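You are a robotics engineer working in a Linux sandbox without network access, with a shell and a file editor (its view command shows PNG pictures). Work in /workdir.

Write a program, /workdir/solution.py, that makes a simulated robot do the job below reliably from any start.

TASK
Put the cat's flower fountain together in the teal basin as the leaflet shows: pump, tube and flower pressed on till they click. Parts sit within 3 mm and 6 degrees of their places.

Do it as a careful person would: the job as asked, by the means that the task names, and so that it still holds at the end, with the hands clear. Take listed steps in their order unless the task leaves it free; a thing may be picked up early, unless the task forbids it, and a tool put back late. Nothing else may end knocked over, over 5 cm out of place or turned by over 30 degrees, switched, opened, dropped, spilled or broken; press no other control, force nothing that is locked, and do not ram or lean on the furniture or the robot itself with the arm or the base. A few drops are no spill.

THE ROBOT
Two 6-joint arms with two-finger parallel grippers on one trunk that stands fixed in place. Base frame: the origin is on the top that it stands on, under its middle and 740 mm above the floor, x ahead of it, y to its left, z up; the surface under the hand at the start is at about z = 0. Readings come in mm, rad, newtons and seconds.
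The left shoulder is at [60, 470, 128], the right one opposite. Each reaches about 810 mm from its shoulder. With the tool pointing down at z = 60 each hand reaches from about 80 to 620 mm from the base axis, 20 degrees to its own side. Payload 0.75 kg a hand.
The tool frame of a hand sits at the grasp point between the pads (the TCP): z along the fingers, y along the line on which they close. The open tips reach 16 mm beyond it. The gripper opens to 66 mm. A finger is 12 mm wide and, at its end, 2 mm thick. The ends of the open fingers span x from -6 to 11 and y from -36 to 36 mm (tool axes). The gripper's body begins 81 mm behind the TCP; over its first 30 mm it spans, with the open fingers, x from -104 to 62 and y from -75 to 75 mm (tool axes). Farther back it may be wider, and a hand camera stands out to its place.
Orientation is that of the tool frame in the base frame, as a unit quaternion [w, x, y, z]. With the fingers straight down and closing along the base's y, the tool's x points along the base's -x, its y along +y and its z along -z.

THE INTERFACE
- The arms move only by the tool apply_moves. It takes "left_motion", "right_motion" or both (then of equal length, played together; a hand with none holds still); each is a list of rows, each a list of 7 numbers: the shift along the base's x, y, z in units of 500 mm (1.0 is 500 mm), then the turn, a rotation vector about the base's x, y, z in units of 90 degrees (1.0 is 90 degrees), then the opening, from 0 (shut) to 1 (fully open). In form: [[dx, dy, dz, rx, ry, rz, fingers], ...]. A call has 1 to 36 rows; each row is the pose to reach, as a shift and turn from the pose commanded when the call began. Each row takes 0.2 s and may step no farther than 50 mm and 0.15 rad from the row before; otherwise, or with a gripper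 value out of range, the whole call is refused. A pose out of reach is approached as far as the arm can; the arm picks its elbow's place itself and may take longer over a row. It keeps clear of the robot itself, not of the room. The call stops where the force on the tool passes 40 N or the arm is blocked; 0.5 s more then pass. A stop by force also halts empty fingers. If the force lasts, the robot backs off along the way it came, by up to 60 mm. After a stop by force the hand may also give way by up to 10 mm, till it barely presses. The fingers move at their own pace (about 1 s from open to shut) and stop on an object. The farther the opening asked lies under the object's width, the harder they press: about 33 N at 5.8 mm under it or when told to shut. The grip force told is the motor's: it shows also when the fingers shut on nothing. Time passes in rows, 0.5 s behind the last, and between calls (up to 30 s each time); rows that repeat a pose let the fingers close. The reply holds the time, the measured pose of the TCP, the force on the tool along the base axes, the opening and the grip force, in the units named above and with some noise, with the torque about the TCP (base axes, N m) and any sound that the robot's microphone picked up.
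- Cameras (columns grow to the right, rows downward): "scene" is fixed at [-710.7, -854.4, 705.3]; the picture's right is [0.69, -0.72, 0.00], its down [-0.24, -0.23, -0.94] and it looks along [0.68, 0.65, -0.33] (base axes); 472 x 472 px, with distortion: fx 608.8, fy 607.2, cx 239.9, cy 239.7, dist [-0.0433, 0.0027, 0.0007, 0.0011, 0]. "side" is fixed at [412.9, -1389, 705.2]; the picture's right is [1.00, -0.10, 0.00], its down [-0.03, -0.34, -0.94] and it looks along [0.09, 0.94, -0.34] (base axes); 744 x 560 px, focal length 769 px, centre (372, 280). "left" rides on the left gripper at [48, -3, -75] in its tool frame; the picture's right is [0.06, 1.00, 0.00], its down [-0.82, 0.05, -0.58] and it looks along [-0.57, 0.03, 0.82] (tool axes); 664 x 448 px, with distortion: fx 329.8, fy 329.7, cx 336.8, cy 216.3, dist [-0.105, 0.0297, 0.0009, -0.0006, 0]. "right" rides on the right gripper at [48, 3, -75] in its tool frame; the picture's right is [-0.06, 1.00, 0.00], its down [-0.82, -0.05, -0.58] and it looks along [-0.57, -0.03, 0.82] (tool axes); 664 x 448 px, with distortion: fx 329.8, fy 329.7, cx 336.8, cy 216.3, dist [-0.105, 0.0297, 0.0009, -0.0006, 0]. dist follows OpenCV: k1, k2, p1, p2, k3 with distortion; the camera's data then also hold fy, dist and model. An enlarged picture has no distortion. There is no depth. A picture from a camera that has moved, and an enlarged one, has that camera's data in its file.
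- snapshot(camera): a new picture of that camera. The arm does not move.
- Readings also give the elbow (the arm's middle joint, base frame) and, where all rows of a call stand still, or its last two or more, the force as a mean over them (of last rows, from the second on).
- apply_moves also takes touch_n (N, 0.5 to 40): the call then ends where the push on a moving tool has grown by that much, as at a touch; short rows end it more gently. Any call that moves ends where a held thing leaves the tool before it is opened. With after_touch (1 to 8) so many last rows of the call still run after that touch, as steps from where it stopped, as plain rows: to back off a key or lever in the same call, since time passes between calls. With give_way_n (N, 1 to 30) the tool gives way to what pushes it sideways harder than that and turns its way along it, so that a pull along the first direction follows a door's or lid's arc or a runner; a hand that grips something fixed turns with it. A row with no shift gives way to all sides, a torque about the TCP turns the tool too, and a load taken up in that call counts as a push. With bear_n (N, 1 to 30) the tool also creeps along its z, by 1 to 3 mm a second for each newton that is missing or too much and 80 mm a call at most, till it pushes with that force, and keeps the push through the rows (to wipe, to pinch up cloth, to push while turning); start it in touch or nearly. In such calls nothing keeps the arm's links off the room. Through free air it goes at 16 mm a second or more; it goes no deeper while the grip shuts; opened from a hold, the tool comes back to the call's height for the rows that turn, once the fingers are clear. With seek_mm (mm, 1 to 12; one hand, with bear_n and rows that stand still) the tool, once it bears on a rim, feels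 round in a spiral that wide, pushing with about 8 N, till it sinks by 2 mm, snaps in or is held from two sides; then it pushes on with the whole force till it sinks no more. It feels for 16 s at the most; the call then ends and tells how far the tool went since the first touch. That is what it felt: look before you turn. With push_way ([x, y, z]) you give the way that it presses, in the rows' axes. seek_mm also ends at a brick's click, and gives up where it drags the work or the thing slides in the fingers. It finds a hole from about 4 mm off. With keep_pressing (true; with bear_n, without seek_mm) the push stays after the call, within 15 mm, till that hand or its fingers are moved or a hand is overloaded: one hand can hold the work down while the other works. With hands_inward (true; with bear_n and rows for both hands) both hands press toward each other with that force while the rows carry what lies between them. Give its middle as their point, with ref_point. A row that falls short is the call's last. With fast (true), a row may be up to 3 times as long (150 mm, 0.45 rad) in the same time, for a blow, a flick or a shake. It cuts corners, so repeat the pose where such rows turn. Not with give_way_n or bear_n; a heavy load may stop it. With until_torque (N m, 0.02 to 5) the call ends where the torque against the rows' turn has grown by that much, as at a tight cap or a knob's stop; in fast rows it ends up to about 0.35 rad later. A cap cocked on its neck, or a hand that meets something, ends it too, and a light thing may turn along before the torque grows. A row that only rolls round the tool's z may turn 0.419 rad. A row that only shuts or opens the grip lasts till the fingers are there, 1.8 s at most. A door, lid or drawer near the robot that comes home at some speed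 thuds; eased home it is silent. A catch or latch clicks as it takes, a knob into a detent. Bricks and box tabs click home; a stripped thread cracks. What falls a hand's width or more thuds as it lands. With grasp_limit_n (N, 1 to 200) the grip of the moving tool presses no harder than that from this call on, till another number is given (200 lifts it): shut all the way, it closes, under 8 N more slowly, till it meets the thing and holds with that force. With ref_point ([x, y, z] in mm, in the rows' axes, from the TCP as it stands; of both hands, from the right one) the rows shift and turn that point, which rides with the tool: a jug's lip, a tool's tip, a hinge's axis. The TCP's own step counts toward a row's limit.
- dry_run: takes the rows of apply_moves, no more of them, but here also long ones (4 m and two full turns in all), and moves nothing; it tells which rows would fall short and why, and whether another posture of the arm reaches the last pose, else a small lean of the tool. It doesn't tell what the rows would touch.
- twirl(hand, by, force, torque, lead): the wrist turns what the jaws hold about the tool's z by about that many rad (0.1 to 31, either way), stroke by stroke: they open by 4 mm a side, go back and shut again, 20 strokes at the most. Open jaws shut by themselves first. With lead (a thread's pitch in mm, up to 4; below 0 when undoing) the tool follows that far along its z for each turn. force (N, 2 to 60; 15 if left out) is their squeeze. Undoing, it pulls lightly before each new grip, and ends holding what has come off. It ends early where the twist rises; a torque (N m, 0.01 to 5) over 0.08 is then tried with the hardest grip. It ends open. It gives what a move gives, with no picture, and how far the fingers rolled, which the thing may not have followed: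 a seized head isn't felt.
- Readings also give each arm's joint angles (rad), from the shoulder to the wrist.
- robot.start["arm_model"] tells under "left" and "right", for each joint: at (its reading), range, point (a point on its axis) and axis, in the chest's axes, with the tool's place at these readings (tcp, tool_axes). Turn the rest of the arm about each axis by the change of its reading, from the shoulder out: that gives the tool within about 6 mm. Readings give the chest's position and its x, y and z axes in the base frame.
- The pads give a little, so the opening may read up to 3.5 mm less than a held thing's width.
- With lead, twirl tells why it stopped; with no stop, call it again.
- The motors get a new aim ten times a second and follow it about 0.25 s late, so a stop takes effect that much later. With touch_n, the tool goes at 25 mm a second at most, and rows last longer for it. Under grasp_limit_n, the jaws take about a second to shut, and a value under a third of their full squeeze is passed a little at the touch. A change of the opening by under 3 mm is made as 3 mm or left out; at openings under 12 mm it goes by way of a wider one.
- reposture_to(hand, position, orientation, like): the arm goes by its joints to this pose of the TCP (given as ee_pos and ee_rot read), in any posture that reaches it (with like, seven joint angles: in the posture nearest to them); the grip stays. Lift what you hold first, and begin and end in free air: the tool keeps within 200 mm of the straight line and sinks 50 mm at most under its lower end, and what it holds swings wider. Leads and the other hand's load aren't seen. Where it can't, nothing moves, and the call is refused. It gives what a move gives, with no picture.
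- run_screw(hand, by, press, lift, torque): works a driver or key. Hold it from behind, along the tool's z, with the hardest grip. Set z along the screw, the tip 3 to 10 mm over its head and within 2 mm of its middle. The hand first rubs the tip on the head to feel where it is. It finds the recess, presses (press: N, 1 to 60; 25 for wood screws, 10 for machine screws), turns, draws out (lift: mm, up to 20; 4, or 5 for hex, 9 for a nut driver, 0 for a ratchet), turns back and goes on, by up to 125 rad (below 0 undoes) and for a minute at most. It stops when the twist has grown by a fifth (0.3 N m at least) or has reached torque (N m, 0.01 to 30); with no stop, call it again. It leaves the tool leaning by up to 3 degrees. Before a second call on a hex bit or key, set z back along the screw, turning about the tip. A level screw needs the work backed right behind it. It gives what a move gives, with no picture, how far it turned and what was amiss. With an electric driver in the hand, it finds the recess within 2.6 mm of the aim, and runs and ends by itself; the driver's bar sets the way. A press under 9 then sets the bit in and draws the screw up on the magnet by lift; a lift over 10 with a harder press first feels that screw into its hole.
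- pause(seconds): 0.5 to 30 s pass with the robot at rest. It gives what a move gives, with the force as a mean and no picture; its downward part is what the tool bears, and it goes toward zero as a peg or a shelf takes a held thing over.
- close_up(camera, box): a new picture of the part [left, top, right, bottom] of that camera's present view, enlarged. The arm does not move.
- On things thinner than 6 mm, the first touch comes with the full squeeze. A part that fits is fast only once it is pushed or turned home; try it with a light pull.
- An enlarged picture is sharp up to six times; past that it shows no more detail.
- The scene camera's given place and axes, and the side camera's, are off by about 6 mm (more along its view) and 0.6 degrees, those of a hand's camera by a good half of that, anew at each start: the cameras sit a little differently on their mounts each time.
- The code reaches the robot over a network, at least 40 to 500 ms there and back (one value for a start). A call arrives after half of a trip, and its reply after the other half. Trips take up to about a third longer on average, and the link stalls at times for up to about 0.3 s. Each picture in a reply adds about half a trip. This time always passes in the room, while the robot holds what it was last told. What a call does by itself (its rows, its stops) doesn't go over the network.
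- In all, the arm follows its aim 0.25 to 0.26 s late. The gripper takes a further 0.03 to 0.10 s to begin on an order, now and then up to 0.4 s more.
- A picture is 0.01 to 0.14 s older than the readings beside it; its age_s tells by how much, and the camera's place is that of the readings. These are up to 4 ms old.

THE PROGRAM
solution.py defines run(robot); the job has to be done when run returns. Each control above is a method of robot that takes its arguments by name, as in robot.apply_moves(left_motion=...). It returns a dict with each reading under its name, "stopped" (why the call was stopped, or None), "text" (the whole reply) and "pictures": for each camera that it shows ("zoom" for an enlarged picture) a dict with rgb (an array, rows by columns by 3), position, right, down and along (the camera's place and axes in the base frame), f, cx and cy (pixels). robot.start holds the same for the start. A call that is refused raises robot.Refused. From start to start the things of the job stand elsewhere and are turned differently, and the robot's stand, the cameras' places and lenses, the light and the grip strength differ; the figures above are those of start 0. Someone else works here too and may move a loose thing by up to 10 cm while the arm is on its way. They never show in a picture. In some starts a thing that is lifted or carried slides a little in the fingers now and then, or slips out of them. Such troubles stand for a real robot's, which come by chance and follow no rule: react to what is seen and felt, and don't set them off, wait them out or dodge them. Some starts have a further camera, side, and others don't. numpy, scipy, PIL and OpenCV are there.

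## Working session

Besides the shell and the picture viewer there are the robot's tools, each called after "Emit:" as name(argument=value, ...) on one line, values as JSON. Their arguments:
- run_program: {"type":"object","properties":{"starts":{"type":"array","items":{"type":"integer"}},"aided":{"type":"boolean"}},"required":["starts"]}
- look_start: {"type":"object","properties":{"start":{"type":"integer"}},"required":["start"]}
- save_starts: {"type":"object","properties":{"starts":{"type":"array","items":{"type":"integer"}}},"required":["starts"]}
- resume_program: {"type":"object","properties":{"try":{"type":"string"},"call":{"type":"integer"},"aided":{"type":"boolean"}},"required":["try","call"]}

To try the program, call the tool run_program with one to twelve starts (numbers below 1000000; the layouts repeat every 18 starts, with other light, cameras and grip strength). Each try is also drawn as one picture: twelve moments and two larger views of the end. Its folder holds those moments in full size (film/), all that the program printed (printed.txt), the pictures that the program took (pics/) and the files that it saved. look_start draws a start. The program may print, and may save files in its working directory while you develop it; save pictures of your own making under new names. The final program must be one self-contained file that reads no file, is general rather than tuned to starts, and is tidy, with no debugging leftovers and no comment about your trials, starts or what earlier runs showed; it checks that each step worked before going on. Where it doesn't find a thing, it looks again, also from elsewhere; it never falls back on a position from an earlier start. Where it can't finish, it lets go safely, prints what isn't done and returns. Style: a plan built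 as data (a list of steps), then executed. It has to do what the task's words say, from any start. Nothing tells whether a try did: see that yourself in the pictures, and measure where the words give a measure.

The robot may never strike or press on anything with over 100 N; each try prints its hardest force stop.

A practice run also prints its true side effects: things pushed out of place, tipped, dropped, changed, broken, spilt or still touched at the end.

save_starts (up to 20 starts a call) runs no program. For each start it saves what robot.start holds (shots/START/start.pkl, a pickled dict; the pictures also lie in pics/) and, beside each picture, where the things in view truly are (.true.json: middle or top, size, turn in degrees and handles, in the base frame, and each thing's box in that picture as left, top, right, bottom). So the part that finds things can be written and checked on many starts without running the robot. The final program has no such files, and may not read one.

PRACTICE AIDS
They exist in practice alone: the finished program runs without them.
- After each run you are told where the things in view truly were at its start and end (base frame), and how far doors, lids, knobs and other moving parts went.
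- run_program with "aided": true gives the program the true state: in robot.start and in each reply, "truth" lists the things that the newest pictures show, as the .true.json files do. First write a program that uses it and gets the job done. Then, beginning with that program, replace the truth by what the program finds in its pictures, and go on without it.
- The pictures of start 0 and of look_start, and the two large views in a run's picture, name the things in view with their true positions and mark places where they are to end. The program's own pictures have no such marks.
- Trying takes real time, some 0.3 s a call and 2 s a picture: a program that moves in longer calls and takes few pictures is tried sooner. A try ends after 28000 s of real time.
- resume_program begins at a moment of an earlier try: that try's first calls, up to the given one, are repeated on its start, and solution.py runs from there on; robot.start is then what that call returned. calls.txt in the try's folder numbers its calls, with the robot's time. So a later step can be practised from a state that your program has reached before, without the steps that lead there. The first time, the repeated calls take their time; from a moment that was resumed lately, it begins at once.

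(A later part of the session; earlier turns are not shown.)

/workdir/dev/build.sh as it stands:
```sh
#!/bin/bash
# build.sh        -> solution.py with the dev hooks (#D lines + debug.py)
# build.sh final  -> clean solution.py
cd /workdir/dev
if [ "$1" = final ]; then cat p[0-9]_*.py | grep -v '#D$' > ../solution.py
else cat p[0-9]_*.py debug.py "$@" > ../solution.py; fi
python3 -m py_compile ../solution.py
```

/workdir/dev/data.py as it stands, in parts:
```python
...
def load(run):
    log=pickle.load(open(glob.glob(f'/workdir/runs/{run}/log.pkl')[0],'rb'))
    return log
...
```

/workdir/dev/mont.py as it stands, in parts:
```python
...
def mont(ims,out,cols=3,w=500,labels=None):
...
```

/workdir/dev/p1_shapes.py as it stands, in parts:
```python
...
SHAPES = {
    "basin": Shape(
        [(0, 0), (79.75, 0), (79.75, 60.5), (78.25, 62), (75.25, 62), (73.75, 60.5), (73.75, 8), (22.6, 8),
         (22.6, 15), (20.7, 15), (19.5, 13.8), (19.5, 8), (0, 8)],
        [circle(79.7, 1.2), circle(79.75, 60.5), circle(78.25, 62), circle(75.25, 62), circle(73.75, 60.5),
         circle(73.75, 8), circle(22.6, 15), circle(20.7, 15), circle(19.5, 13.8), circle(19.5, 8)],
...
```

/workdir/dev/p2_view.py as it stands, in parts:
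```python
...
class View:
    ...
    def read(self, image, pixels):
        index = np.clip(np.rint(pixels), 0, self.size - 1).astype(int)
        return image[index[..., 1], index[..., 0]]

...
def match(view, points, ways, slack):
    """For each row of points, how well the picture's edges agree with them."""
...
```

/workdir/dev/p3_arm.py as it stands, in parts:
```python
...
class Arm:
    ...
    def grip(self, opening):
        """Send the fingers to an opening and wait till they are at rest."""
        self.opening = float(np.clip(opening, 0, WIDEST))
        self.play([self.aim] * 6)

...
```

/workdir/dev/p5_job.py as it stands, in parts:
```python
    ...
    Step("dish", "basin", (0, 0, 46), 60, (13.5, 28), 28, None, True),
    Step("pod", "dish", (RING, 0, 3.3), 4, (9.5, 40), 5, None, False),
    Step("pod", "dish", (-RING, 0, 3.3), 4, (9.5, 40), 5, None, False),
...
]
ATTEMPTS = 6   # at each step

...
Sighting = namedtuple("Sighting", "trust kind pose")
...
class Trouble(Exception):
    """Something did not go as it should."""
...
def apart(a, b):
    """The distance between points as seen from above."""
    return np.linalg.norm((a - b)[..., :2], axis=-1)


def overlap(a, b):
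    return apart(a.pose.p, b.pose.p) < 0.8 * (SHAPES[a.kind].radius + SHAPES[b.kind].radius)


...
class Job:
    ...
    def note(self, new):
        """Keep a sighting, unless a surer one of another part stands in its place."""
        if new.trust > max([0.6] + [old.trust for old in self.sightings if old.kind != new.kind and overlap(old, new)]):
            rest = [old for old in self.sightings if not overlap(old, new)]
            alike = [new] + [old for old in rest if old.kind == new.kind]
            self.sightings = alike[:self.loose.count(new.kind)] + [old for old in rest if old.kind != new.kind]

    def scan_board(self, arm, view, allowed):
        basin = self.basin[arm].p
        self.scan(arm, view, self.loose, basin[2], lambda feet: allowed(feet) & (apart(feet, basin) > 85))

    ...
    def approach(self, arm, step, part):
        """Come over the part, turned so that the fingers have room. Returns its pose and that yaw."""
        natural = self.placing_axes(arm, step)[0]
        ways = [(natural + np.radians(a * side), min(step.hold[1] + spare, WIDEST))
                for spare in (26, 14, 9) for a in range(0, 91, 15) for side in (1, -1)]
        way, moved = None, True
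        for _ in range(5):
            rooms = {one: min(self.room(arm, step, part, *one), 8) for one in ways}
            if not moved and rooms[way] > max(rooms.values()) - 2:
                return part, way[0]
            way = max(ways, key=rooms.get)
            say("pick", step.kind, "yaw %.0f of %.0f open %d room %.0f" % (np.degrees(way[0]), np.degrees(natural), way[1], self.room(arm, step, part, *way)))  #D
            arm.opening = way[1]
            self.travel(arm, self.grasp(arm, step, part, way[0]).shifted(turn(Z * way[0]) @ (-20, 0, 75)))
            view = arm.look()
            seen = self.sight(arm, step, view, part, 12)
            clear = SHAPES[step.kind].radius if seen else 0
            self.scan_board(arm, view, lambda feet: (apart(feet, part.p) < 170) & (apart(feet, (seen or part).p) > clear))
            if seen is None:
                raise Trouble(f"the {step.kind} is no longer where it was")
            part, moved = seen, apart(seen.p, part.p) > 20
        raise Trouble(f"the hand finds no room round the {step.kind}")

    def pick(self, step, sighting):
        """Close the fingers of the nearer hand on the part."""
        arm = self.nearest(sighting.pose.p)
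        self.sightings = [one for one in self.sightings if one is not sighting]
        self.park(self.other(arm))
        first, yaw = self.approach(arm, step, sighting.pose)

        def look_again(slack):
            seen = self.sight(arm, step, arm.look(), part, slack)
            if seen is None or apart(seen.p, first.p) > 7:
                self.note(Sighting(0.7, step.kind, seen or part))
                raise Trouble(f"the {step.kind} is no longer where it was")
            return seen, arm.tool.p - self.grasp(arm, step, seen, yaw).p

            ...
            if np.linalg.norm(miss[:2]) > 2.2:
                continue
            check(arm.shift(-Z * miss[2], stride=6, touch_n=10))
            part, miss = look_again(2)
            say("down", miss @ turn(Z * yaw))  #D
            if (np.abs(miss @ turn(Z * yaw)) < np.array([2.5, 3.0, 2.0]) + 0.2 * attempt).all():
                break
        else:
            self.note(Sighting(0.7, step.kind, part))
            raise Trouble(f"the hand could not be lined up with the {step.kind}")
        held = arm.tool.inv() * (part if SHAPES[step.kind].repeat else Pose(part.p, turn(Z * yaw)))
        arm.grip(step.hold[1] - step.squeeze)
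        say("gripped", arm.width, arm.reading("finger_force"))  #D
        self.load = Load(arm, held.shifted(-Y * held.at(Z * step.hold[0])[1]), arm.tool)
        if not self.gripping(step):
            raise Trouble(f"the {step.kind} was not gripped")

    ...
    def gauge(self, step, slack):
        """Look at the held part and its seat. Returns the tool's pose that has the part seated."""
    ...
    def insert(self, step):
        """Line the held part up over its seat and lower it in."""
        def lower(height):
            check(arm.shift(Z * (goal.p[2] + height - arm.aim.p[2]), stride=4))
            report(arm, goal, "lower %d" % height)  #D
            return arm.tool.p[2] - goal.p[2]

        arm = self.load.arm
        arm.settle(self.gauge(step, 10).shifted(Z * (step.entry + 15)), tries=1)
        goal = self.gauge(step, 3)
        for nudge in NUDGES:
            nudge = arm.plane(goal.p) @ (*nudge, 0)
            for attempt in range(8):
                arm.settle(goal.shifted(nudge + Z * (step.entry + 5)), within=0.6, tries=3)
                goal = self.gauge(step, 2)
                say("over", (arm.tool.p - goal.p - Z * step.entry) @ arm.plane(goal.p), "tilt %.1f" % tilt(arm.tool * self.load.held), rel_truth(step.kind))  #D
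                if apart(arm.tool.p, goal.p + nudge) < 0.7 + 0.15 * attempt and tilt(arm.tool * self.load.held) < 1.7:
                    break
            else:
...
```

Emit:
run_program(starts=[100,101,102,103], aided=true)

```text
start 100: the program ran to its end; ended at 1086 s after 717 calls; force stops 0; side effects: none; picture: runs/016_start100/film.png
truly, at the start (base frame, mm): fountain basin middle [251.0, 9.0, 39.0], turned -84.0 degrees; foam collar middle [244.0, 154.0, 19.0], turned -84.0 degrees; filter dish middle [325.0, 289.0, 18.0], turned -84.0 degrees; charcoal pod middle [190.0, -120.0, 15.0], turned -84.0 degrees; charcoal pod middle [269.0, -132.0, 15.0], turned -84.0 degrees; drinking disc middle [377.0, -252.0, 21.0], turned -84.0 degrees; fountain pump middle [166.0, 123.0, 30.0], turned -84.0 degrees; riser tube middle [170.0, 197.0, 42.0], turned -84.0 degrees; flower spout middle [209.0, -208.0, 24.0], turned -84.0 degrees; flower fountain board middle [293.0, 13.0, 12.0], turned -84.0 degrees; flower fountain leaflet middle [630.0, 361.0, 133.0], turned -85.0 degrees; green t-shirt middle [361.0, -502.0, 32.0], its own corners (two of the hem, then the upper outer ends) [[365.0, -581.0, 1.0], [357.0, -509.0, 1.0], [459.0, -453.0, 1.0], [284.0, -557.0, 1.0]], the middle of its top edge [383.0, -418.0, 5.0], 20% lying open
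truly, at the end (base frame, mm): fountain basin middle [251.0, 9.0, 39.0], turned -84.0 degrees; foam collar middle [251.0, 10.0, 34.0], turned -83.0 degrees; filter dish middle [251.0, 10.0, 64.0], turned -80.0 degrees; charcoal pod middle [244.0, 53.0, 64.0], turned -35.0 degrees; charcoal pod middle [257.0, -32.0, 64.0], turned -111.0 degrees; drinking disc middle [251.0, 9.0, 86.0], turned -84.0 degrees; fountain pump middle [251.0, 9.0, 38.0], turned -101.0 degrees; riser tube middle [251.0, 9.0, 80.0], turned -82.0 degrees; flower spout middle [251.0, 9.0, 119.0], turned -84.0 degrees; green t-shirt middle [361.0, -502.0, 32.0], its own corners (two of the hem, then the upper outer ends) [[365.0, -581.0, 1.0], [357.0, -509.0, 1.0], [459.0, -453.0, 1.0], [284.0, -557.0, 1.0]], the middle of its top edge [383.0, -418.0, 5.0], 20% lying open; flower fountain leaflet middle [630.0, 361.0, 133.0], turned -85.0 degrees; flower fountain board middle [293.0, 13.0, 12.0], turned -84.0 degrees
pod: the pod would not go in
pod: the pod would not go in
pod: the pod would not go in
pod: the pod is no longer where it was
pod: the pod does not sit in its place
pod: the pod does not sit in its place
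pod: the pod is no longer where it was

start 101: the program ran to its end; ended at 449 s after 316 calls; force stops 0; side effects: none; picture: runs/016_start101/film.png
truly, at the start (base frame, mm): fountain basin middle [265.0, 22.0, 39.0], turned -86.0 degrees; foam collar middle [263.0, 167.0, 19.0], turned -86.0 degrees; filter dish middle [347.0, 299.0, 18.0], turned -86.0 degrees; charcoal pod middle [199.0, -105.0, 15.0], turned -86.0 degrees; charcoal pod middle [278.0, -120.0, 15.0], turned -86.0 degrees; drinking disc middle [382.0, -244.0, 21.0], turned -86.0 degrees; fountain pump middle [183.0, 139.0, 30.0], turned -86.0 degrees; riser tube middle [190.0, 212.0, 42.0], turned -86.0 degrees; flower spout middle [215.0, -194.0, 24.0], turned -86.0 degrees; flower fountain board middle [307.0, 24.0, 12.0], turned -86.0 degrees; water purifier board middle [310.0, 70.0, -168.0], turned -90.0 degrees; flower fountain leaflet middle [662.0, 357.0, 133.0], turned -89.0 degrees
truly, at the end (base frame, mm): fountain basin middle [264.0, 21.0, 39.0], turned -86.0 degrees; foam collar middle [264.0, 21.0, 34.0], turned -91.0 degrees; filter dish middle [264.0, 22.0, 64.0], turned -86.0 degrees; charcoal pod middle [267.0, -20.0, 64.0], turned -86.0 degrees; charcoal pod middle [261.0, 65.0, 64.0], turned -85.0 degrees; drinking disc middle [264.0, 22.0, 86.0], turned -85.0 degrees; riser tube middle [264.0, 21.0, 80.0], turned -86.0 degrees; flower spout middle [264.0, 21.0, 119.0], turned -85.0 degrees; green t-shirt middle [361.0, -502.0, 32.0], its own corners (two of the hem, then the upper outer ends) [[365.0, -581.0, 1.0], [357.0, -509.0, 1.0], [459.0, -453.0, 1.0], [284.0, -557.0, 1.0]], the middle of its top edge [383.0, -418.0, 5.0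], 20% lying open; flower fountain leaflet middle [662.0, 357.0, 133.0], turned -89.0 degrees; flower fountain board middle [307.0, 24.0, 12.0], turned -86.0 degrees
pod: the pod is no longer where it was

start 102: the program ran to its end; ended at 419 s after 299 calls; force stops 0; side effects: none; picture: runs/016_start102/film.png
truly, at the start (base frame, mm): fountain basin middle [271.0, -13.0, 39.0], turned -88.0 degrees; foam collar middle [273.0, 132.0, 19.0], turned -88.0 degrees; filter dish middle [361.0, 263.0, 18.0], turned -88.0 degrees; charcoal pod middle [201.0, -137.0, 15.0], turned -88.0 degrees; charcoal pod middle [280.0, -155.0, 15.0], turned -88.0 degrees; drinking disc middle [381.0, -281.0, 21.0], turned -88.0 degrees; fountain pump middle [193.0, 107.0, 30.0], turned -88.0 degrees; riser tube middle [201.0, 180.0, 42.0], turned -88.0 degrees; flower spout middle [216.0, -227.0, 24.0], turned -88.0 degrees; flower fountain board middle [313.0, -11.0, 12.0], turned -88.0 degrees; green t-shirt middle [361.0, -502.0, 32.0], its own corners (two of the hem, then the upper outer ends) [[365.0, -581.0, 1.0], [357.0, -509.0, 1.0], [459.0, -453.0, 1.0], [284.0, -557.0, 1.0]], the middle of its top edge [383.0, -418.0, 5.0], 20% lying open; flower fountain leaflet middle [659.0, 361.0, 133.0], turned -90.0 degrees
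truly, at the end (base frame, mm): fountain basin middle [271.0, -13.0, 39.0], turned -88.0 degrees; foam collar middle [271.0, -13.0, 34.0], turned -84.0 degrees; filter dish middle [270.0, -13.0, 64.0], turned -91.0 degrees; charcoal pod middle [270.0, -57.0, 64.0], turned -92.0 degrees; charcoal pod middle [270.0, 31.0, 64.0], turned -88.0 degrees; drinking disc middle [270.0, -13.0, 86.0], turned -89.0 degrees; fountain pump middle [271.0, -13.0, 38.0], turned -87.0 degrees; riser tube middle [271.0, -13.0, 80.0], turned -86.0 degrees; flower spout middle [271.0, -13.0, 119.0], turned -80.0 degrees; green t-shirt middle [361.0, -502.0, 32.0], its own corners (two of the hem, then the upper outer ends) [[365.0, -581.0, 1.0], [357.0, -509.0, 1.0], [459.0, -453.0, 1.0], [284.0, -557.0, 1.0]], the middle of its top edge [383.0, -418.0, 5.0], 20% lying open; flower fountain leaflet middle [659.0, 361.0, 133.0], turned -90.0 degrees; flower fountain board middle [313.0, -11.0, 12.0], turned -88.0 degrees
pod: the pod is no longer where it was

start 103: the program ran to its end; ended at 500 s after 307 calls; force stops 0; side effects: none; picture: runs/016_start103/film.png
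truly, at the start (base frame, mm): fountain basin middle [260.0, 9.0, 39.0], turned -89.0 degrees; foam collar middle [264.0, 154.0, 19.0], turned -89.0 degrees; filter dish middle [354.0, 283.0, 18.0], turned -89.0 degrees; charcoal pod middle [189.0, -115.0, 15.0], turned -89.0 degrees; charcoal pod middle [268.0, -133.0, 15.0], turned -89.0 degrees; drinking disc middle [367.0, -261.0, 21.0], turned -89.0 degrees; fountain pump middle [184.0, 129.0, 30.0], turned -89.0 degrees; riser tube middle [193.0, 202.0, 42.0], turned -89.0 degrees; flower spout middle [203.0, -205.0, 24.0], turned -89.0 degrees; flower fountain board middle [302.0, 10.0, 12.0], turned -89.0 degrees; filter housing middle [418.0, 342.0, -110.0], turned -90.0 degrees; filter base middle [366.0, 70.0, -141.0], turned -90.0 degrees; flower fountain leaflet middle [654.0, 366.0, 133.0], turned -90.0 degrees; water purifier board middle [310.0, 70.0, -168.0], turned -90.0 degrees; resin cartridge middle [422.0, -205.0, -142.0], turned -90.0 degrees
truly, at the end (base frame, mm): fountain basin middle [260.0, 8.0, 39.0], turned -89.0 degrees; foam collar middle [261.0, 8.0, 34.0], turned -85.0 degrees; filter dish middle [260.0, 8.0, 64.0], turned -86.0 degrees; charcoal pod middle [261.0, -35.0, 64.0], turned -87.0 degrees; charcoal pod middle [258.0, 52.0, 64.0], turned -87.0 degrees; drinking disc middle [260.0, 8.0, 86.0], turned -88.0 degrees; fountain pump middle [260.0, 8.0, 38.0], turned -88.0 degrees; riser tube middle [260.0, 8.0, 80.0], turned -83.0 degrees; flower spout middle [260.0, 8.0, 119.0], turned -89.0 degrees; green t-shirt middle [361.0, -502.0, 32.0], its own corners (two of the hem, then the upper outer ends) [[365.0, -581.0, 1.0], [357.0, -509.0, 1.0], [459.0, -453.0,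 1.0], [284.0, -557.0, 1.0]], the middle of its top edge [383.0, -418.0, 5.0], 20% lying open; filter housing middle [418.0, 342.0, -110.0], turned -90.0 degrees; flower fountain leaflet middle [654.0, 366.0, 133.0], turned -90.0 degrees; resin cartridge middle [422.0, -205.0, -142.0], turned -90.0 degrees; flower fountain board middle [302.0, 10.0, 12.0], turned -89.0 degrees
truly, parts that move: brown carton back bottom flap turns from 90 (shut) to 0 (open) degrees: 0 at the start, 0 to 0 on the way, 0 at the end; brown carton left bottom flap turns from 90 (shut) to 0 (open) degrees: 0 at the start, 0 to 0 on the way, 0 at the end
dish: the dish is no longer where it was
dish: the dish is no longer where it was
```

```bash
cd /workdir/runs; grep -v '   \[\|press\|above\|SOUND' 016_start100/log.txt | cut -c1-165 | sed -n '/CONFIRM dish/,$p' | awk 'NR<=34 || !/lower|over|STUCK/'
```

```text
170 CONFIRM dish (array([-0.0, -0.1,  0.0]), 'tilt 0.0') [([0.0, 1.0, 25.0], [54.0, 74.0], 0)]
173 pick pod yaw 73 of 73 open 66 room 18
182 down [-1.6 -0.9 -0.9]
183 gripped 38.8 19.3
192 over [-0.3  0.3  4.9] tilt 0.4 [([-61.0, -129.0, -24.0], [8.0, 22.0], 0), ([3.0, -44.0, 35.0], [66.0, 81.0], 1)]
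193 lower -2 [1.3 0.5 3.0] tilt [-0.2 -0.0  0.2] F [-2.0 -0.2 11.1] w 38.8
193 STUCK 3.006520633465783
199 over [-1.4  0.4  5.7] tilt 0.3 [([-61.0, -129.0, -24.0], [8.0, 22.0], 0), ([2.0, -45.0, 36.0], [67.0, 82.0], 1)]
200 lower -2 [0.4 0.6 3.3] tilt [-0.2 -0.1 -0.0] F [-1.8 -0.9  9.8] w 38.8
200 STUCK 3.3010459743588143
206 over [0.1 1.4 4.9] tilt 0.1 [([-61.0, -129.0, -24.0], [8.0, 22.0], 0), ([2.0, -44.0, 35.0], [66.0, 81.0], 1)]
207 lower -2 [1.8 1.6 3.4] tilt [-0.1 -0.6 -0.0] F [-1.8 -1.6 10.0] w 38.8
207 STUCK 3.416109066230831
212 over [-0.2 -2.1  4.1] tilt 0.5 [([-61.0, -129.0, -24.0], [8.0, 22.0], 0), ([5.0, -45.0, 34.0], [65.0, 80.0], 1)]
213 lower -2 [ 0.9 -1.7  2.7] tilt [-0.5 -0.5  0.1] F [-1.4  0.7  5.4] w 38.8
213 STUCK 2.6632877438160705
217 over [1.1 0.1 5.4] tilt 0.5 [([-61.0, -129.0, -24.0], [8.0, 22.0], 0), ([3.0, -43.0, 35.0], [67.0, 82.0], 1)]
218 lower -2 [ 2.3 -0.0  2.5] tilt [-0.6 -0.8 -0.1] F [-0.9 -0.6  8.8] w 38.8
218 STUCK 2.50610511702493
224 over [-1.4  1.7  5.4] tilt 0.1 [([-61.0, -128.0, -24.0], [8.0, 22.0], 0), ([1.0, -44.0, 35.0], [67.0, 82.0], 1)]
226 over [-1.8  1.7  5.1] tilt 0.3 [([-61.0, -128.0, -24.0], [8.0, 22.0], 0), ([1.0, -45.0, 35.0], [67.0, 81.0], 1)]
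227 lower -2 [-1.0  2.4  2.9] tilt [-0.4 -0.3 -0.0] F [-1.1 -1.8 10.5] w 38.8
227 STUCK 2.929614800403641
231 over [-1.9 -1.7  4.4] tilt 0.6 [([-61.0, -128.0, -24.0], [8.0, 22.0], 0), ([4.0, -46.0, 34.0], [66.0, 81.0], 1)]
232 lower -2 [-0.6 -0.8  2.7] tilt [-0.4 -0.4  0.1] F [-0.5  0.2  9.3] w 38.8
232 STUCK 2.669744996007452
236 over [0.9 1.6 4.1] tilt 0.1 [([-61.0, -128.0, -24.0], [8.0, 22.0], 0), ([2.0, -42.0, 34.0], [65.0, 80.0], 1)]
237 lower -2 [2.3 1.9 3.6] tilt [ 0.0 -0.6  0.2] F [-2.5 -1.7 10.9] w 38.8
237 STUCK 3.6217633789391357
243 over [ 1.6 -1.2  5.3] tilt 0.5 [([-61.0, -128.0, -24.0], [8.0, 22.0], 0), ([5.0, -43.0, 35.0], [67.0, 81.0], 1)]
247 over [ 1.5 -2.3  4.7] tilt 0.6 [([-61.0, -128.0, -24.0], [8.0, 22.0], 0), ([6.0, -44.0, 35.0], [66.0, 81.0], 1)]
248 lower -2 [ 2.9 -1.9  3.3] tilt [-0.7 -0.6 -0.0] F [-1.4  0.4  9.6] w 38.8
248 STUCK 3.3194328998114884
250 TROUBLE pod the pod would not go in [([-61.0, -128.0, -24.0], [8.0, 22.0], 0), ([2.0, -48.0, 39.0], [70.0, 86.0], 2)]
259 pick pod yaw 73 of 73 open 66 room 12
267 down [-1.0 -0.5 -0.9]
268 gripped 38.8 19.0
341 TROUBLE pod the pod would not go in [([-61.0, -127.0, -24.0], [8.0, 22.0], 0), ([0.0, -49.0, 39.0], [70.0, 85.0], 2)]
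350 pick pod yaw 70 of 70 open 66 room 10
354 pick pod yaw 115 of 70 open 66 room 11
363 down [-2.7  0.4 -0.5]
368 down [-1.0  0.2 -1.4]
369 gripped 38.6 16.1
442 TROUBLE pod the pod would not go in [([-61.0, -127.0, -24.0], [8.0, 22.0], 0), ([-2.0, -50.0, 37.0], [68.0, 85.0], 2)]
451 pick pod yaw 112 of 67 open 66 room 9
460 down [ 0.1 -0.5 -0.3]
461 gripped 38.4 16.3
476 CONFIRM pod (array([ 0.2,  0.0, -0.4]), 'tilt 0.4') [([-61.0, -127.0, -24.0], [8.0, 22.0], 0), ([-6.0, -44.0, 25.0], [57.0, 71.0], 0)]
476 pick pod yaw 113 of 68 open 66 room 8
481 TROUBLE pod the pod is no longer where it was [([-61.0, -127.0, -24.0], [8.0, 22.0], 0), ([-6.0, -44.0, 25.0], [57.0, 71.0], 0)]
483 pick pod yaw 68 of 68 open 66 room 38
491 down [-0.8 -0.7 -0.2]
492 gripped 38.8 16.3
551 CONFIRM pod (array([ 0.6, -1.4,  1.8]), 'tilt 6.4') [([3.0, 41.0, 27.0], [56.0, 76.0], 6), ([-3.0, -43.0, 25.0], [57.0, 71.0], 0)]
551 TROUBLE pod the pod does not sit in its place [([3.0, 41.0, 27.0], [56.0, 76.0], 6), ([-3.0, -43.0, 25.0], [57.0, 71.0], 0)]
555 pick pod yaw -95 of -65 open 54 room 7
563 down [0.2 0.9 0.9]
564 gripped 39.3 20.1
591 CONFIRM pod (array([-3.3, -1.3,  2.0]), 'tilt 6.5') [([-2.0, 44.0, 27.0], [57.0, 76.0], 6), ([0.0, -42.0, 25.0], [57.0, 71.0], 0)]
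591 TROUBLE pod the pod does not sit in its place [([-2.0, 44.0, 27.0], [57.0, 76.0], 6), ([0.0, -42.0, 25.0], [57.0, 71.0], 0)]
593 pick pod yaw -87 of -72 open 54 room 5
602 TROUBLE pod the pod is no longer where it was [([-2.0, 44.0, 27.0], [57.0, 76.0], 6), ([0.0, -42.0, 25.0], [57.0, 71.0], 0)]
604 pick pod yaw -87 of -72 open 54 room 5
612 down [-0.0 -0.8  1.1]
613 gripped 39.1 19.4
631 CONFIRM pod (array([-1.0,  0.5, -0.1]), 'tilt 0.3') [([-7.0, 44.0, 25.0], [57.0, 71.0], 0), ([6.0, -41.0, 25.0], [57.0, 71.0], 0)]
634 pick disc yaw 67 of 67 open 56 room 106
642 down [-0.4  0.2  0.5]
643 gripped 29.3 32.9
668 CONFIRM disc (array([-0.1,  0.1,  0.1]), 'tilt 0.0') [([0.0, 1.0, 47.0], [73.0, 99.0], 0)]
682 down [ 1.1 -0.3  1.0]
683 gripped 20.5 32.7
```

```bash
cd /workdir/dev; cat > c5.py <<'EOF'
from data import *
import re
for run in sys.argv[1:]:
    log=load(run); print('==',run); n=0
    L=open(f'/workdir/runs/{run}/log.txt').read().split('\n')
    pod=False
    for l in L:
        if ' pick ' in l: pod=' pick pod' in l
        if pod and re.match(r' *\d+ (over|lower)',l):
            i=int(l.split()[0]); T=log[i][2].get('truth')
            if not T: continue
            d=[t for t in T if 'filter dish' in t['name']]
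            P=[t for t in T if 'pod' in t['name']]
            if not d or not P: continue
            d=d[0]; ty=np.radians(d['yaw']); p=max(P,key=lambda t:t['centre'][2])
            rings=[np.array(d['centre'][:2])+s*43*np.array([np.cos(ty),np.sin(ty)]) for s in(1,-1)]
            r=min(rings,key=lambda r:np.linalg.norm(r-p['centre'][:2]))
            if 'over' in l: last=(l.split(']')[0][3:]+']',np.round(p['centre'][:2]-r,1),p['foot_top_z'])
            else:
                n+=1
                if n<=14 or n>=28: print(i,*last,'|',l.split(']')[0][12:]+']',np.round(p['centre'][:2]-r,1),p['foot_top_z'],p.get('tilt'),'dish',d['yaw'],d['foot_top_z'],'F',l.split('F')[1].split(']')[0].split()[-1])
EOF
python3 c5.py 016_start100 016_start101 016_start102 016_start103
```

```text
== 016_start100
193  over [-0.3  0.3  4.9] [ 0.  -1.1] [66.0, 81.0] |  [1.3 0.5 3.0] [ 0.  -0.1] [61.0, 75.0] 1 dish -86.0 [54.0, 74.0] F 11.1
200  over [-1.4  0.4  5.7] [-1.  -1.1] [67.0, 82.0] |  [0.4 0.6 3.3] [-1.  -1.1] [61.0, 76.0] 1 dish -86.0 [54.0, 74.0] F 9.8
207  over [0.1 1.4 4.9] [-1.  -0.1] [66.0, 81.0] |  [1.8 1.6 3.4] [-1.  -0.1] [60.0, 76.0] 2 dish -86.0 [54.0, 74.0] F 10.0
213  over [-0.2 -2.1  4.1] [ 2.7 -1.1] [65.0, 80.0] |  [ 0.9 -1.7  2.7] [ 1.  -1.1] [60.0, 75.0] 2 dish -86.0 [54.0, 74.0] F 5.4
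218  over [1.1 0.1 5.4] [0.7 0.9] [67.0, 82.0] |  [ 2.3 -0.0  2.5] [1.7 1.9] [60.0, 75.0] 2 dish -87.0 [54.0, 74.0] F 8.8
227  over [-1.8  1.7  5.1] [-0.5 -1. ] [67.0, 81.0] |  [-1.0  2.4  2.9] [-0.5 -1. ] [61.0, 76.0] 1 dish -88.0 [54.0, 74.0] F 10.5
232  over [-1.9 -1.7  4.4] [ 2.5 -2. ] [66.0, 81.0] |  [-0.6 -0.8  2.7] [ 1.5 -2. ] [60.0, 75.0] 2 dish -88.0 [54.0, 74.0] F 9.3
237  over [0.9 1.6 4.1] [0.5 2. ] [65.0, 80.0] |  [2.3 1.9 3.6] [-0.5  1. ] [60.0, 76.0] 2 dish -88.0 [54.0, 74.0] F 10.9
248  over [ 1.5 -2.3  4.7] [ 4.5 -0. ] [66.0, 81.0] |  [ 2.9 -1.9  3.3] [5.5 2. ] [60.0, 76.0] 2 dish -88.0 [54.0, 74.0] F 9.6
278  over [-0.2  0.2  5.1] [ 0.5 -1. ] [67.0, 82.0] |  [1.6 0.6 2.8] [-0.5 -0. ] [61.0, 76.0] 1 dish -88.0 [54.0, 74.0] F 9.2
283  over [-1.3 -0.3  5.5] [ 0.5 -2. ] [67.0, 82.0] |  [ 0.1 -0.6  2.8] [ 0.5 -2. ] [61.0, 75.0] 1 dish -88.0 [54.0, 74.0] F 5.9
294  over [0.1 2.0 4.9] [-0.8  1. ] [66.0, 81.0] |  [1.8 2.4 4.0] [-0.8  1. ] [61.0, 76.0] 2 dish -89.0 [54.0, 74.0] F 13.6
301  over [-0.1 -1.0  5.6] [ 1.2 -1. ] [67.0, 82.0] |  [ 2.0 -0.9  2.9] [ 1.2 -0. ] [60.0, 75.0] 2 dish -89.0 [54.0, 74.0] F 9.3
312  over [ 1.3 -0.1  4.5] [0.2 1. ] [66.0, 80.0] |  [ 2.1 -0.2  2.6] [ 1.2 -0. ] [60.0, 75.0] 1 dish -89.0 [54.0, 74.0] F 8.6
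472  over [-0.1 -0.6  5.4] [-0.  -1.1] [67.0, 82.0] |  [ 1.5 -0.2  2.3] [ 1.  -1.1] [60.0, 75.0] 1 dish -94.0 [54.0, 74.0] F 9.9
515  over [-0.3  0.5  4.7] [-0.2  0.3] [65.0, 80.0] |  [1.3 0.9 4.0] [0.  0.4] [61.0, 76.0] 1 dish -98.0 [54.0, 74.0] F 8.9
524  over [-0.9  0.3  4.0] [ 0.8 -0.7] [65.0, 79.0] |  [0.4 0.7 3.9] [0.  0.4] [61.0, 76.0] 1 dish -98.0 [54.0, 74.0] F 10.9
529  over [-0.3  1.6  5.7] [-1.2  0.3] [67.0, 82.0] |  [0.7 1.8 3.4] [-2.   0.4] [61.0, 75.0] 1 dish -98.0 [54.0, 74.0] F 10.8
540  over [-1.0 -1.1  5.9] [ 0.8 -1.7] [67.0, 82.0] |  [ 0.6 -1.0  2.6] [ 0.8 -0.7] [59.0, 75.0] 1 dish -97.0 [54.0, 74.0] F 7.5
547  over [ 1.2 -0.4  6.3] [0.8 0.3] [68.0, 82.0] |  [ 2.5 -0.5  2.2] [1.8 1.3] [60.0, 75.0] 1 dish -97.0 [54.0, 74.0] F 7.3
573  over [-0.5 -0.1  5.6] [-3.5  1. ] [67.0, 81.0] |  [ 1.8 -0.7  3.8] [-2.5 -1. ] [61.0, 75.0] 0 dish -92.0 [54.0, 74.0] F 7.7
582  over [-1.4  0.4  5.6] [-3.5  2. ] [67.0, 81.0] |  [0.6 1.2 2.7] [-2.5  0. ] [59.0, 75.0] 1 dish -92.0 [54.0, 74.0] F 5.2
587  over [-0.6  1.3  3.1] [-2.8  1. ] [65.0, 80.0] |  [0.8 1.3 1.0] [0. 0.] [58.0, 74.0] 2 dish -90.0 [54.0, 74.0] F 4.7
620  over [-0.0 -0.6  6.3] [-0.2  0. ] [67.0, 82.0] |  [ 1.1 -0.1  2.6] [0.8 0. ] [60.0, 74.0] 1 dish -89.0 [54.0, 74.0] F 8.8
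627  over [-1.5 -0.4  5.3] [1.3 1.1] [66.0, 81.0] |  [-0.2 -0.8  2.4] [1.3 0.1] [59.0, 75.0] 1 dish -87.0 [54.0, 74.0] F 7.8
== 016_start101
219  over [ 0.1 -0.3  5.1] [-0.7 -0.2] [66.0, 81.0] |  [1.4 0.0 0.3] [0.3 0.8] [57.0, 72.0] 0 dish -85.0 [54.0, 74.0] F 6.8
250  over [-0.8 -0.1  5.2] [-0.  -0.9] [66.0, 81.0] |  [0.8 0.1 2.0] [1.  0.1] [59.0, 74.0] 0 dish -86.0 [54.0, 74.0] F 3.7
== 016_start102
195  over [-0.6  0.1  5.0] [-0.3 -1.1] [67.0, 81.0] |  [-0.1  0.0  0.9] [-0.3 -1.1] [59.0, 73.0] 0 dish -87.0 [54.0, 74.0] F 6.1
225  over [ 0.0 -0.2  5.1] [0.2 0. ] [66.0, 81.0] |  [1.3 0.3 1.8] [-0.8  1. ] [59.0, 74.0] 0 dish -91.0 [54.0, 74.0] F 6.1
== 016_start103
204  over [-0.6  0.1  5.4] [ 0.5 -0. ] [67.0, 81.0] |  [0.2 0.5 1.6] [-0.5 -1. ] [59.0, 74.0] 1 dish -88.0 [54.0, 74.0] F 5.2
230  over [-0.1  0.1  5.6] [-0.5  0. ] [67.0, 81.0] |  [1.6 0.4 0.1] [-0.5  1. ] [58.0, 73.0] 1 dish -88.0 [54.0, 74.0] F 4.6
```

```bash
cd /workdir/dev; cat > c6.py <<'EOF'
from data import *
from PIL import Image
import re
ims=[];lab=[]
for run,calls in [('016_start100',[192,471,546]),('016_start101',[218,249]),('016_start103',[203])]:
    log=load(run)
    print(run,open(f'/workdir/runs/{run}/log.txt').read().split('\n')[:2])
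    for i in calls:
        while log[i][0]!='snapshot': i-=1
        pic=log[i][2]['pictures']['right']; a=np.asarray(pic['rgb'])[40:260,200:480]
        a=(255*(a/255.)**0.55).astype(np.uint8)
        ims.append(cv2.resize(a,None,fx=3,fy=3,interpolation=cv2.INTER_CUBIC)); lab.append(f'{run} {i}')
mont(ims,'/tmp/m.png',3,660,lab)
EOF
python3 c6.py
```

```text
016_start100 ['  0 mount 0.9501032787156104 [ 0.8 -2.9 -1.5]', '  0 mount 0.9108919276063121 [-1.0 -1.6  1.1]']
016_start101 ['  0 mount 0.9696742773019776 [-2.8  0.7  4.4]', '  0 mount 0.9857882892429377 [-9.1  1.0  3.0]']
016_start103 ['  0 mount 0.9832544228355862 [-3.3 -0.2  4.0]', '  0 mount 0.979298571416644 [-4.0 -1.0  1.9]']
```

View /tmp/m.png

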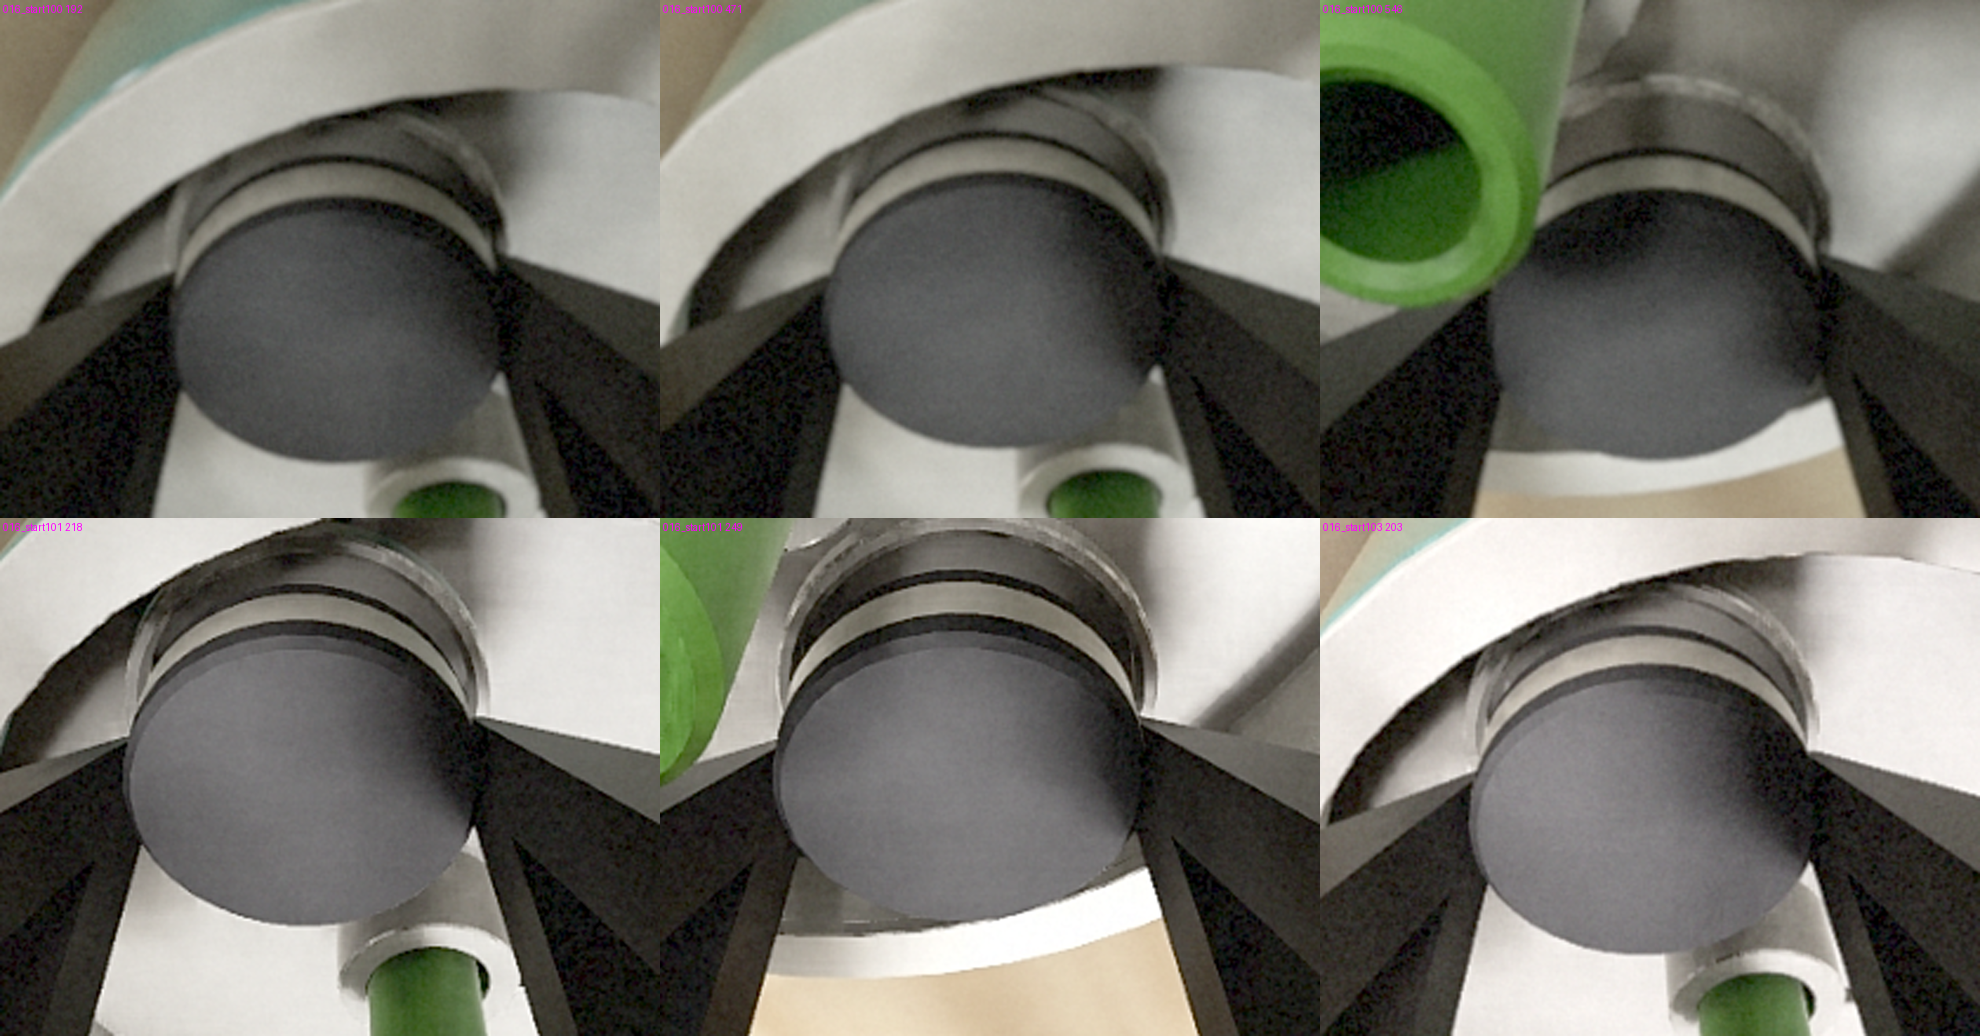

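```bash
cd /workdir/runs; for s in 100 101 102 103; do stat -c '%y %n' 016_start$s/d001* 016_start$s/log.pkl 016_start$s/film.png | cut -c12-19,36-; done; for s in 101 102 103; do echo == $s; grep -B7 TROUBLE 016_start$s/log.txt | cut -c1-170; done; echo == 100;  grep -B5 'TROUBLE.*longer' 016_start100/log.txt | cut -c1-170; grep -h 'CONFIRM' 016_start10[123]/log.txt | cut -c1-70 | awk '{printf "%s\n",$0}' | sed 's/array//' | sort -k3,3 -s; grep -h 'gripped 5\|on top' 016*/log.txt | cut -c1-100
```

```text
03:29:04 016_start100/d001_stack.jpg
04:03:33 016_start100/log.pkl
00:00:00 016_start100/film.png
03:29:07 016_start101/d001_stack.jpg
03:43:00 016_start101/log.pkl
00:00:00 016_start101/film.png
03:29:06 016_start102/d001_stack.jpg
03:42:39 016_start102/log.pkl
00:00:00 016_start102/film.png
03:29:08 016_start103/d001_stack.jpg
03:44:45 016_start103/log.pkl
00:00:00 016_start103/film.png
== 101
218 over [ 0.1 -0.3  5.1] tilt 0.1 [([3.0, -43.0, 34.0], [66.0, 81.0], 0), ([14.0, -141.0, -24.0], [8.0, 22.0], 0)]
219 lower -2 [1.4 0.0 0.3] tilt [-0.0 -0.2  0.2] F [-0.5 -0.1  6.8] w 38.7
222   [100] stack score 0.72 seen 2197 moved [ 0.7 -0.9 -0.2] turned [-0.1 -0.1 -0.8] 
223   [101] inspect score 0.94 seen 793 moved [ 0.6  1.1 -0.1] turned [-0.2  0.1  0.0] near 0.75 wide 0.94
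223 CONFIRM pod (array([ 0.6,  1.1, -0.1]), 'tilt 0.3') [([3.0, -42.0, 25.0], [57.0, 71.0], 0), ([14.0, -141.0, -24.0], [8.0, 22.0], 0)]
223 pick pod yaw 73 of 73 open 66 room 23
227   [102] see pod score 0.18 seen 287 moved [-13.1 -13.6   2.3] turned [ 0.0 -0.1  0.0] 
227 TROUBLE pod the pod is no longer where it was [([3.0, -42.0, 25.0], [57.0, 71.0], 0), ([14.0, -141.0, -24.0], [8.0, 22.0], 0)]
== 102
194 over [-0.6  0.1  5.0] tilt 0.2 [([1.0, -44.0, 35.0], [67.0, 81.0], 0), ([9.0, -142.0, -24.0], [8.0, 22.0], 0)]
195 lower -2 [-0.1  0.0  0.9] tilt [ 0.1 -0.3 -0.1] F [-2.1 -0.3  6.1] w 38.7
198   [93] stack score 0.61 seen 2270 moved [ 0.5 -0.0 -0.5] turned [ 0.5  0.0 -3.7] 
199   [94] inspect score 0.89 seen 717 moved [ 0.1 -0.5  0.2] turned [-0.5  0.1  0.0] near 0.89 wide 0.89
199 CONFIRM pod (array([ 0.1, -0.5,  0.2]), 'tilt 0.5') [([-1.0, -45.0, 25.0], [57.0, 71.0], 0), ([9.0, -142.0, -24.0], [8.0, 22.0], 0)]
199 pick pod yaw 67 of 67 open 66 room 22
203   [95] see pod score 0.12 seen 528 moved [-14.9  -4.0  -0.2] turned [ 0.0  0.0 -0.0] 
203 TROUBLE pod the pod is no longer where it was [([-1.0, -45.0, 25.0], [57.0, 71.0], 0), ([9.0, -142.0, -24.0], [8.0, 22.0], 0)]
== 103
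130 press 20 sunk 1.8 [ 0.8 -0.2 22.3]
134   [66] stack score 0.71 seen 2196 moved [-0.3  0.2 -0.2] turned [-0.2 -0.2 -0.0] 
135   [67] inspect score 0.92 seen 448 moved [-0.2  0.3  0.7] turned [0.1 0.0 0.0] near 0.92 wide 0.92
135 CONFIRM tube (array([-0.2,  0.3,  0.7]), 'tilt 0.1') [([0.0, 0.0, 41.0], [46.0, 114.0], 0)]
135 pick dish yaw -68 of -68 open 54 room 114
139   [68] see dish score 0.84 seen 1545 moved [5.8 1.7 0.9] turned [ 0.2 -0.5  2.2] 
142   [69] see dish score 0.08 seen 1430 moved [ 3.8 -0.7  0.7] turned [ 0.1  0.6 -0.8] 
142 TROUBLE dish the dish is no longer where it was [([7.0, 249.0, -21.0], [8.0, 28.0], 0)]
144 pick dish yaw -68 of -68 open 54 room 119
147   [70] see dish score 0.10 seen 1521 moved [ 3.3 -1.2  0.7] turned [-0.4  0.2 -2.3] 
148   [71] spot dish score 0.78 seen 1139 moved [-0.1  0.2  0.1] turned [ 0.1 -0.0 -0.1] trust 0.60 at [269.0 249.0  12.0]
148 TROUBLE dish the dish is no longer where it was [([7.0, 249.0, -21.0], [8.0, 28.0], 0)]
== 100
476   [246] inspect score 0.88 seen 748 moved [ 0.2 -0.0 -0.4] turned [-0.4  0.0  0.0] near 0.88 wide 0.88
476 CONFIRM pod (array([ 0.2,  0.0, -0.4]), 'tilt 0.4') [([-61.0, -127.0, -24.0], [8.0, 22.0], 0), ([-6.0, -44.0, 25.0], [57.0, 71.0], 0)]
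476 pick pod yaw 113 of 68 open 66 room 8
480   [247] see pod score 0.15 seen 483 moved [-21.4   7.9   2.3] turned [-0.0  0.0 -0.0] 
481   [248] spot disc score 0.22 seen 1973 moved [ 0.5 -2.5 -1.4] turned [1.6 1.1 0.2] trust 0.22 at [200.0  82.0  23.0]
481 TROUBLE pod the pod is no longer where it was [([-61.0, -127.0, -24.0], [8.0, 22.0], 0), ([-6.0, -44.0, 25.0], [57.0, 71.0], 0)]
--
596   [309] see pod score 0.74 seen 443 moved [-1.3  0.1 -0.5] turned [-0.0 -0.0  0.0] 
597   [310] spot disc score 0.18 seen 1830 moved [-0.4  0.0 -0.6] turned [-0.6 -0.2 -0.8] trust 0.18 at [225.0 -25.0  14.0]
599   [311] see pod score 0.57 seen 460 moved [ 1.3 -0.5 -0.3] turned [-0.2  0.6  0.0] 
599 above [-1.1 -2.2 25.8]
602   [312] see pod score 0.55 seen 457 moved [ 0.2  0.0 -0.1] turned [-0.1  0.5 -0.0] 
602 TROUBLE pod the pod is no longer where it was [([-2.0, 44.0, 27.0], [57.0, 76.0], 6), ([0.0, -42.0, 25.0], [57.0, 71.0], 0)]
 98 CONFIRM collar (([-0.4, -0.3,  0.0]), 'tilt 0.2') [([-1.0, -1
 93 CONFIRM collar (([ 0.0, -0.5,  0.1]), 'tilt 0.7') [([0.0, 0.0
 97 CONFIRM collar (([ 0.2, -0.1,  0.1]), 'tilt 0.5') [([1.0, 0.0
284 CONFIRM disc (([-0.2,  0.2,  0.1]), 'tilt 0.0') [([0.0, 1.0, 
260 CONFIRM disc (([-0.0, -0.1, -0.0]), 'tilt 0.1') [([-1.0, 0.0,
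272 CONFIRM disc (([-0.1,  0.2,  0.1]), 'tilt 0.1') [([-1.0, 0.0,
184 CONFIRM dish (([-0.0, -0.0,  0.0]), 'tilt 0.0') [([0.0, 1.0, 
170 CONFIRM dish (([-0.0, -0.0,  0.0]), 'tilt 0.0') [([-1.0, 0.0,
178 CONFIRM dish (([-0.0, -0.1,  0.0]), 'tilt 0.0') [([-1.0, 0.0,
314 CONFIRM flower (([ 0.4,  0.3, -1.1]), 'tilt 0.4') [([0.0, 0.0
297 CONFIRM flower (([ 0.4,  0.5, -1.3]), 'tilt 0.8') [([0.0, 0.0
305 CONFIRM flower (([ 0.6,  0.4, -1.0]), 'tilt 0.6') [([0.0, 0.0
223 CONFIRM pod (([ 0.6,  1.1, -0.1]), 'tilt 0.3') [([3.0, -42.0,
254 CONFIRM pod (([ 0.0, -0.0, -0.3]), 'tilt 0.8') [([3.0, -41.0,
199 CONFIRM pod (([ 0.1, -0.5,  0.2]), 'tilt 0.5') [([-1.0, -45.0
229 CONFIRM pod (([-0.2,  0.4, -0.2]), 'tilt 0.3') [([-1.0, -44.0
208 CONFIRM pod (([-0.2, -0.1,  0.0]), 'tilt 0.4') [([1.0, -44.0,
234 CONFIRM pod (([-0.1,  0.3,  0.0]), 'tilt 0.4') [([1.0, -43.0,
 66 CONFIRM pump (([-0.0, -0.1, -0.0]), 'tilt 0.1') [([0.0, 0.0, 
 65 CONFIRM pump (([-0.1, -0.0, -0.3]), 'tilt 0.1') [([0.0, 0.0, 
 69 CONFIRM pump (([-0.0, -0.1, -0.1]), 'tilt 0.1') [([0.0, 0.0, 
140 CONFIRM tube (([-0.1,  0.3,  0.6]), 'tilt 0.0') [([0.0, 0.0, 
137 CONFIRM tube (([-0.1,  0.3,  0.6]), 'tilt 0.2') [([0.0, 0.0, 
135 CONFIRM tube (([-0.2,  0.3,  0.7]), 'tilt 0.1') [([0.0, 0.0, 
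 80 gripped 53.2 0.4
 78 gripped 52.0 1.2
 75 gripped 52.8 0.1
 79 gripped 53.0 0.8
```

```bash
cd /workdir/dev; python3 - <<'EOF'
s=open('p5_job.py').read()
s=s.replace("4, (9.5, 40), 5","4, (11.5, 40), 5")
s=s.replace('''            clear = SHAPES[step.kind].radius if seen else 0
            self.scan_board(arm, view, lambda feet: (apart(feet, part.p) < 170) & (apart(feet, (seen or part).p) > clear))
            if seen is None:
                raise Trouble(f"the {step.kind} is no longer where it was")
''','''            if seen:
                self.note(Sighting(1, step.kind, seen))
            self.scan_board(arm, view, lambda feet: apart(feet, part.p) < 170)
            if seen is None:
                raise Trouble(f"the {step.kind} is no longer where it was")
''')
s=s.replace('''        arm.grip(step.hold[1] - step.squeeze)
''','''        self.forget(Sighting(1, step.kind, part))
        arm.grip(step.hold[1] - step.squeeze)
''')
s=s.replace('''        self.sightings = [one for one in self.sightings if one is not sighting]
''','''        self.forget(sighting)
''')
s=s.replace('''            rest = [old for old in self.sightings if not overlap(old, new)]
            alike = [new] + [old for old in rest if old.kind == new.kind]
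            self.sightings = alike[:self.loose.count(new.kind)] + [old for old in rest if old.kind != new.kind]
''','''            self.forget(new)
            alike = [new] + [old for old in self.sightings if old.kind == new.kind]
            self.sightings = alike[:self.loose.count(new.kind)] + [old for old in self.sightings if old.kind != new.kind]

    def forget(self, sighting):
        self.sightings = [old for old in self.sightings if not overlap(old, sighting)]
''')
s=s.replace('''                self.note(Sighting(0.7, step.kind, seen or part))
''','')
s=s.replace('''            self.note(Sighting(0.7, step.kind, part))
''','')
s=s.replace("            goal = self.gauge(step, 3)\n        raise","            goal = self.gauge(step, 4)\n        raise")
s=s.replace("ATTEMPTS = 6","ATTEMPTS = 8")
open('p5_job.py','w').write(s)
EOF
./build.sh
```

```text
(no output)
```

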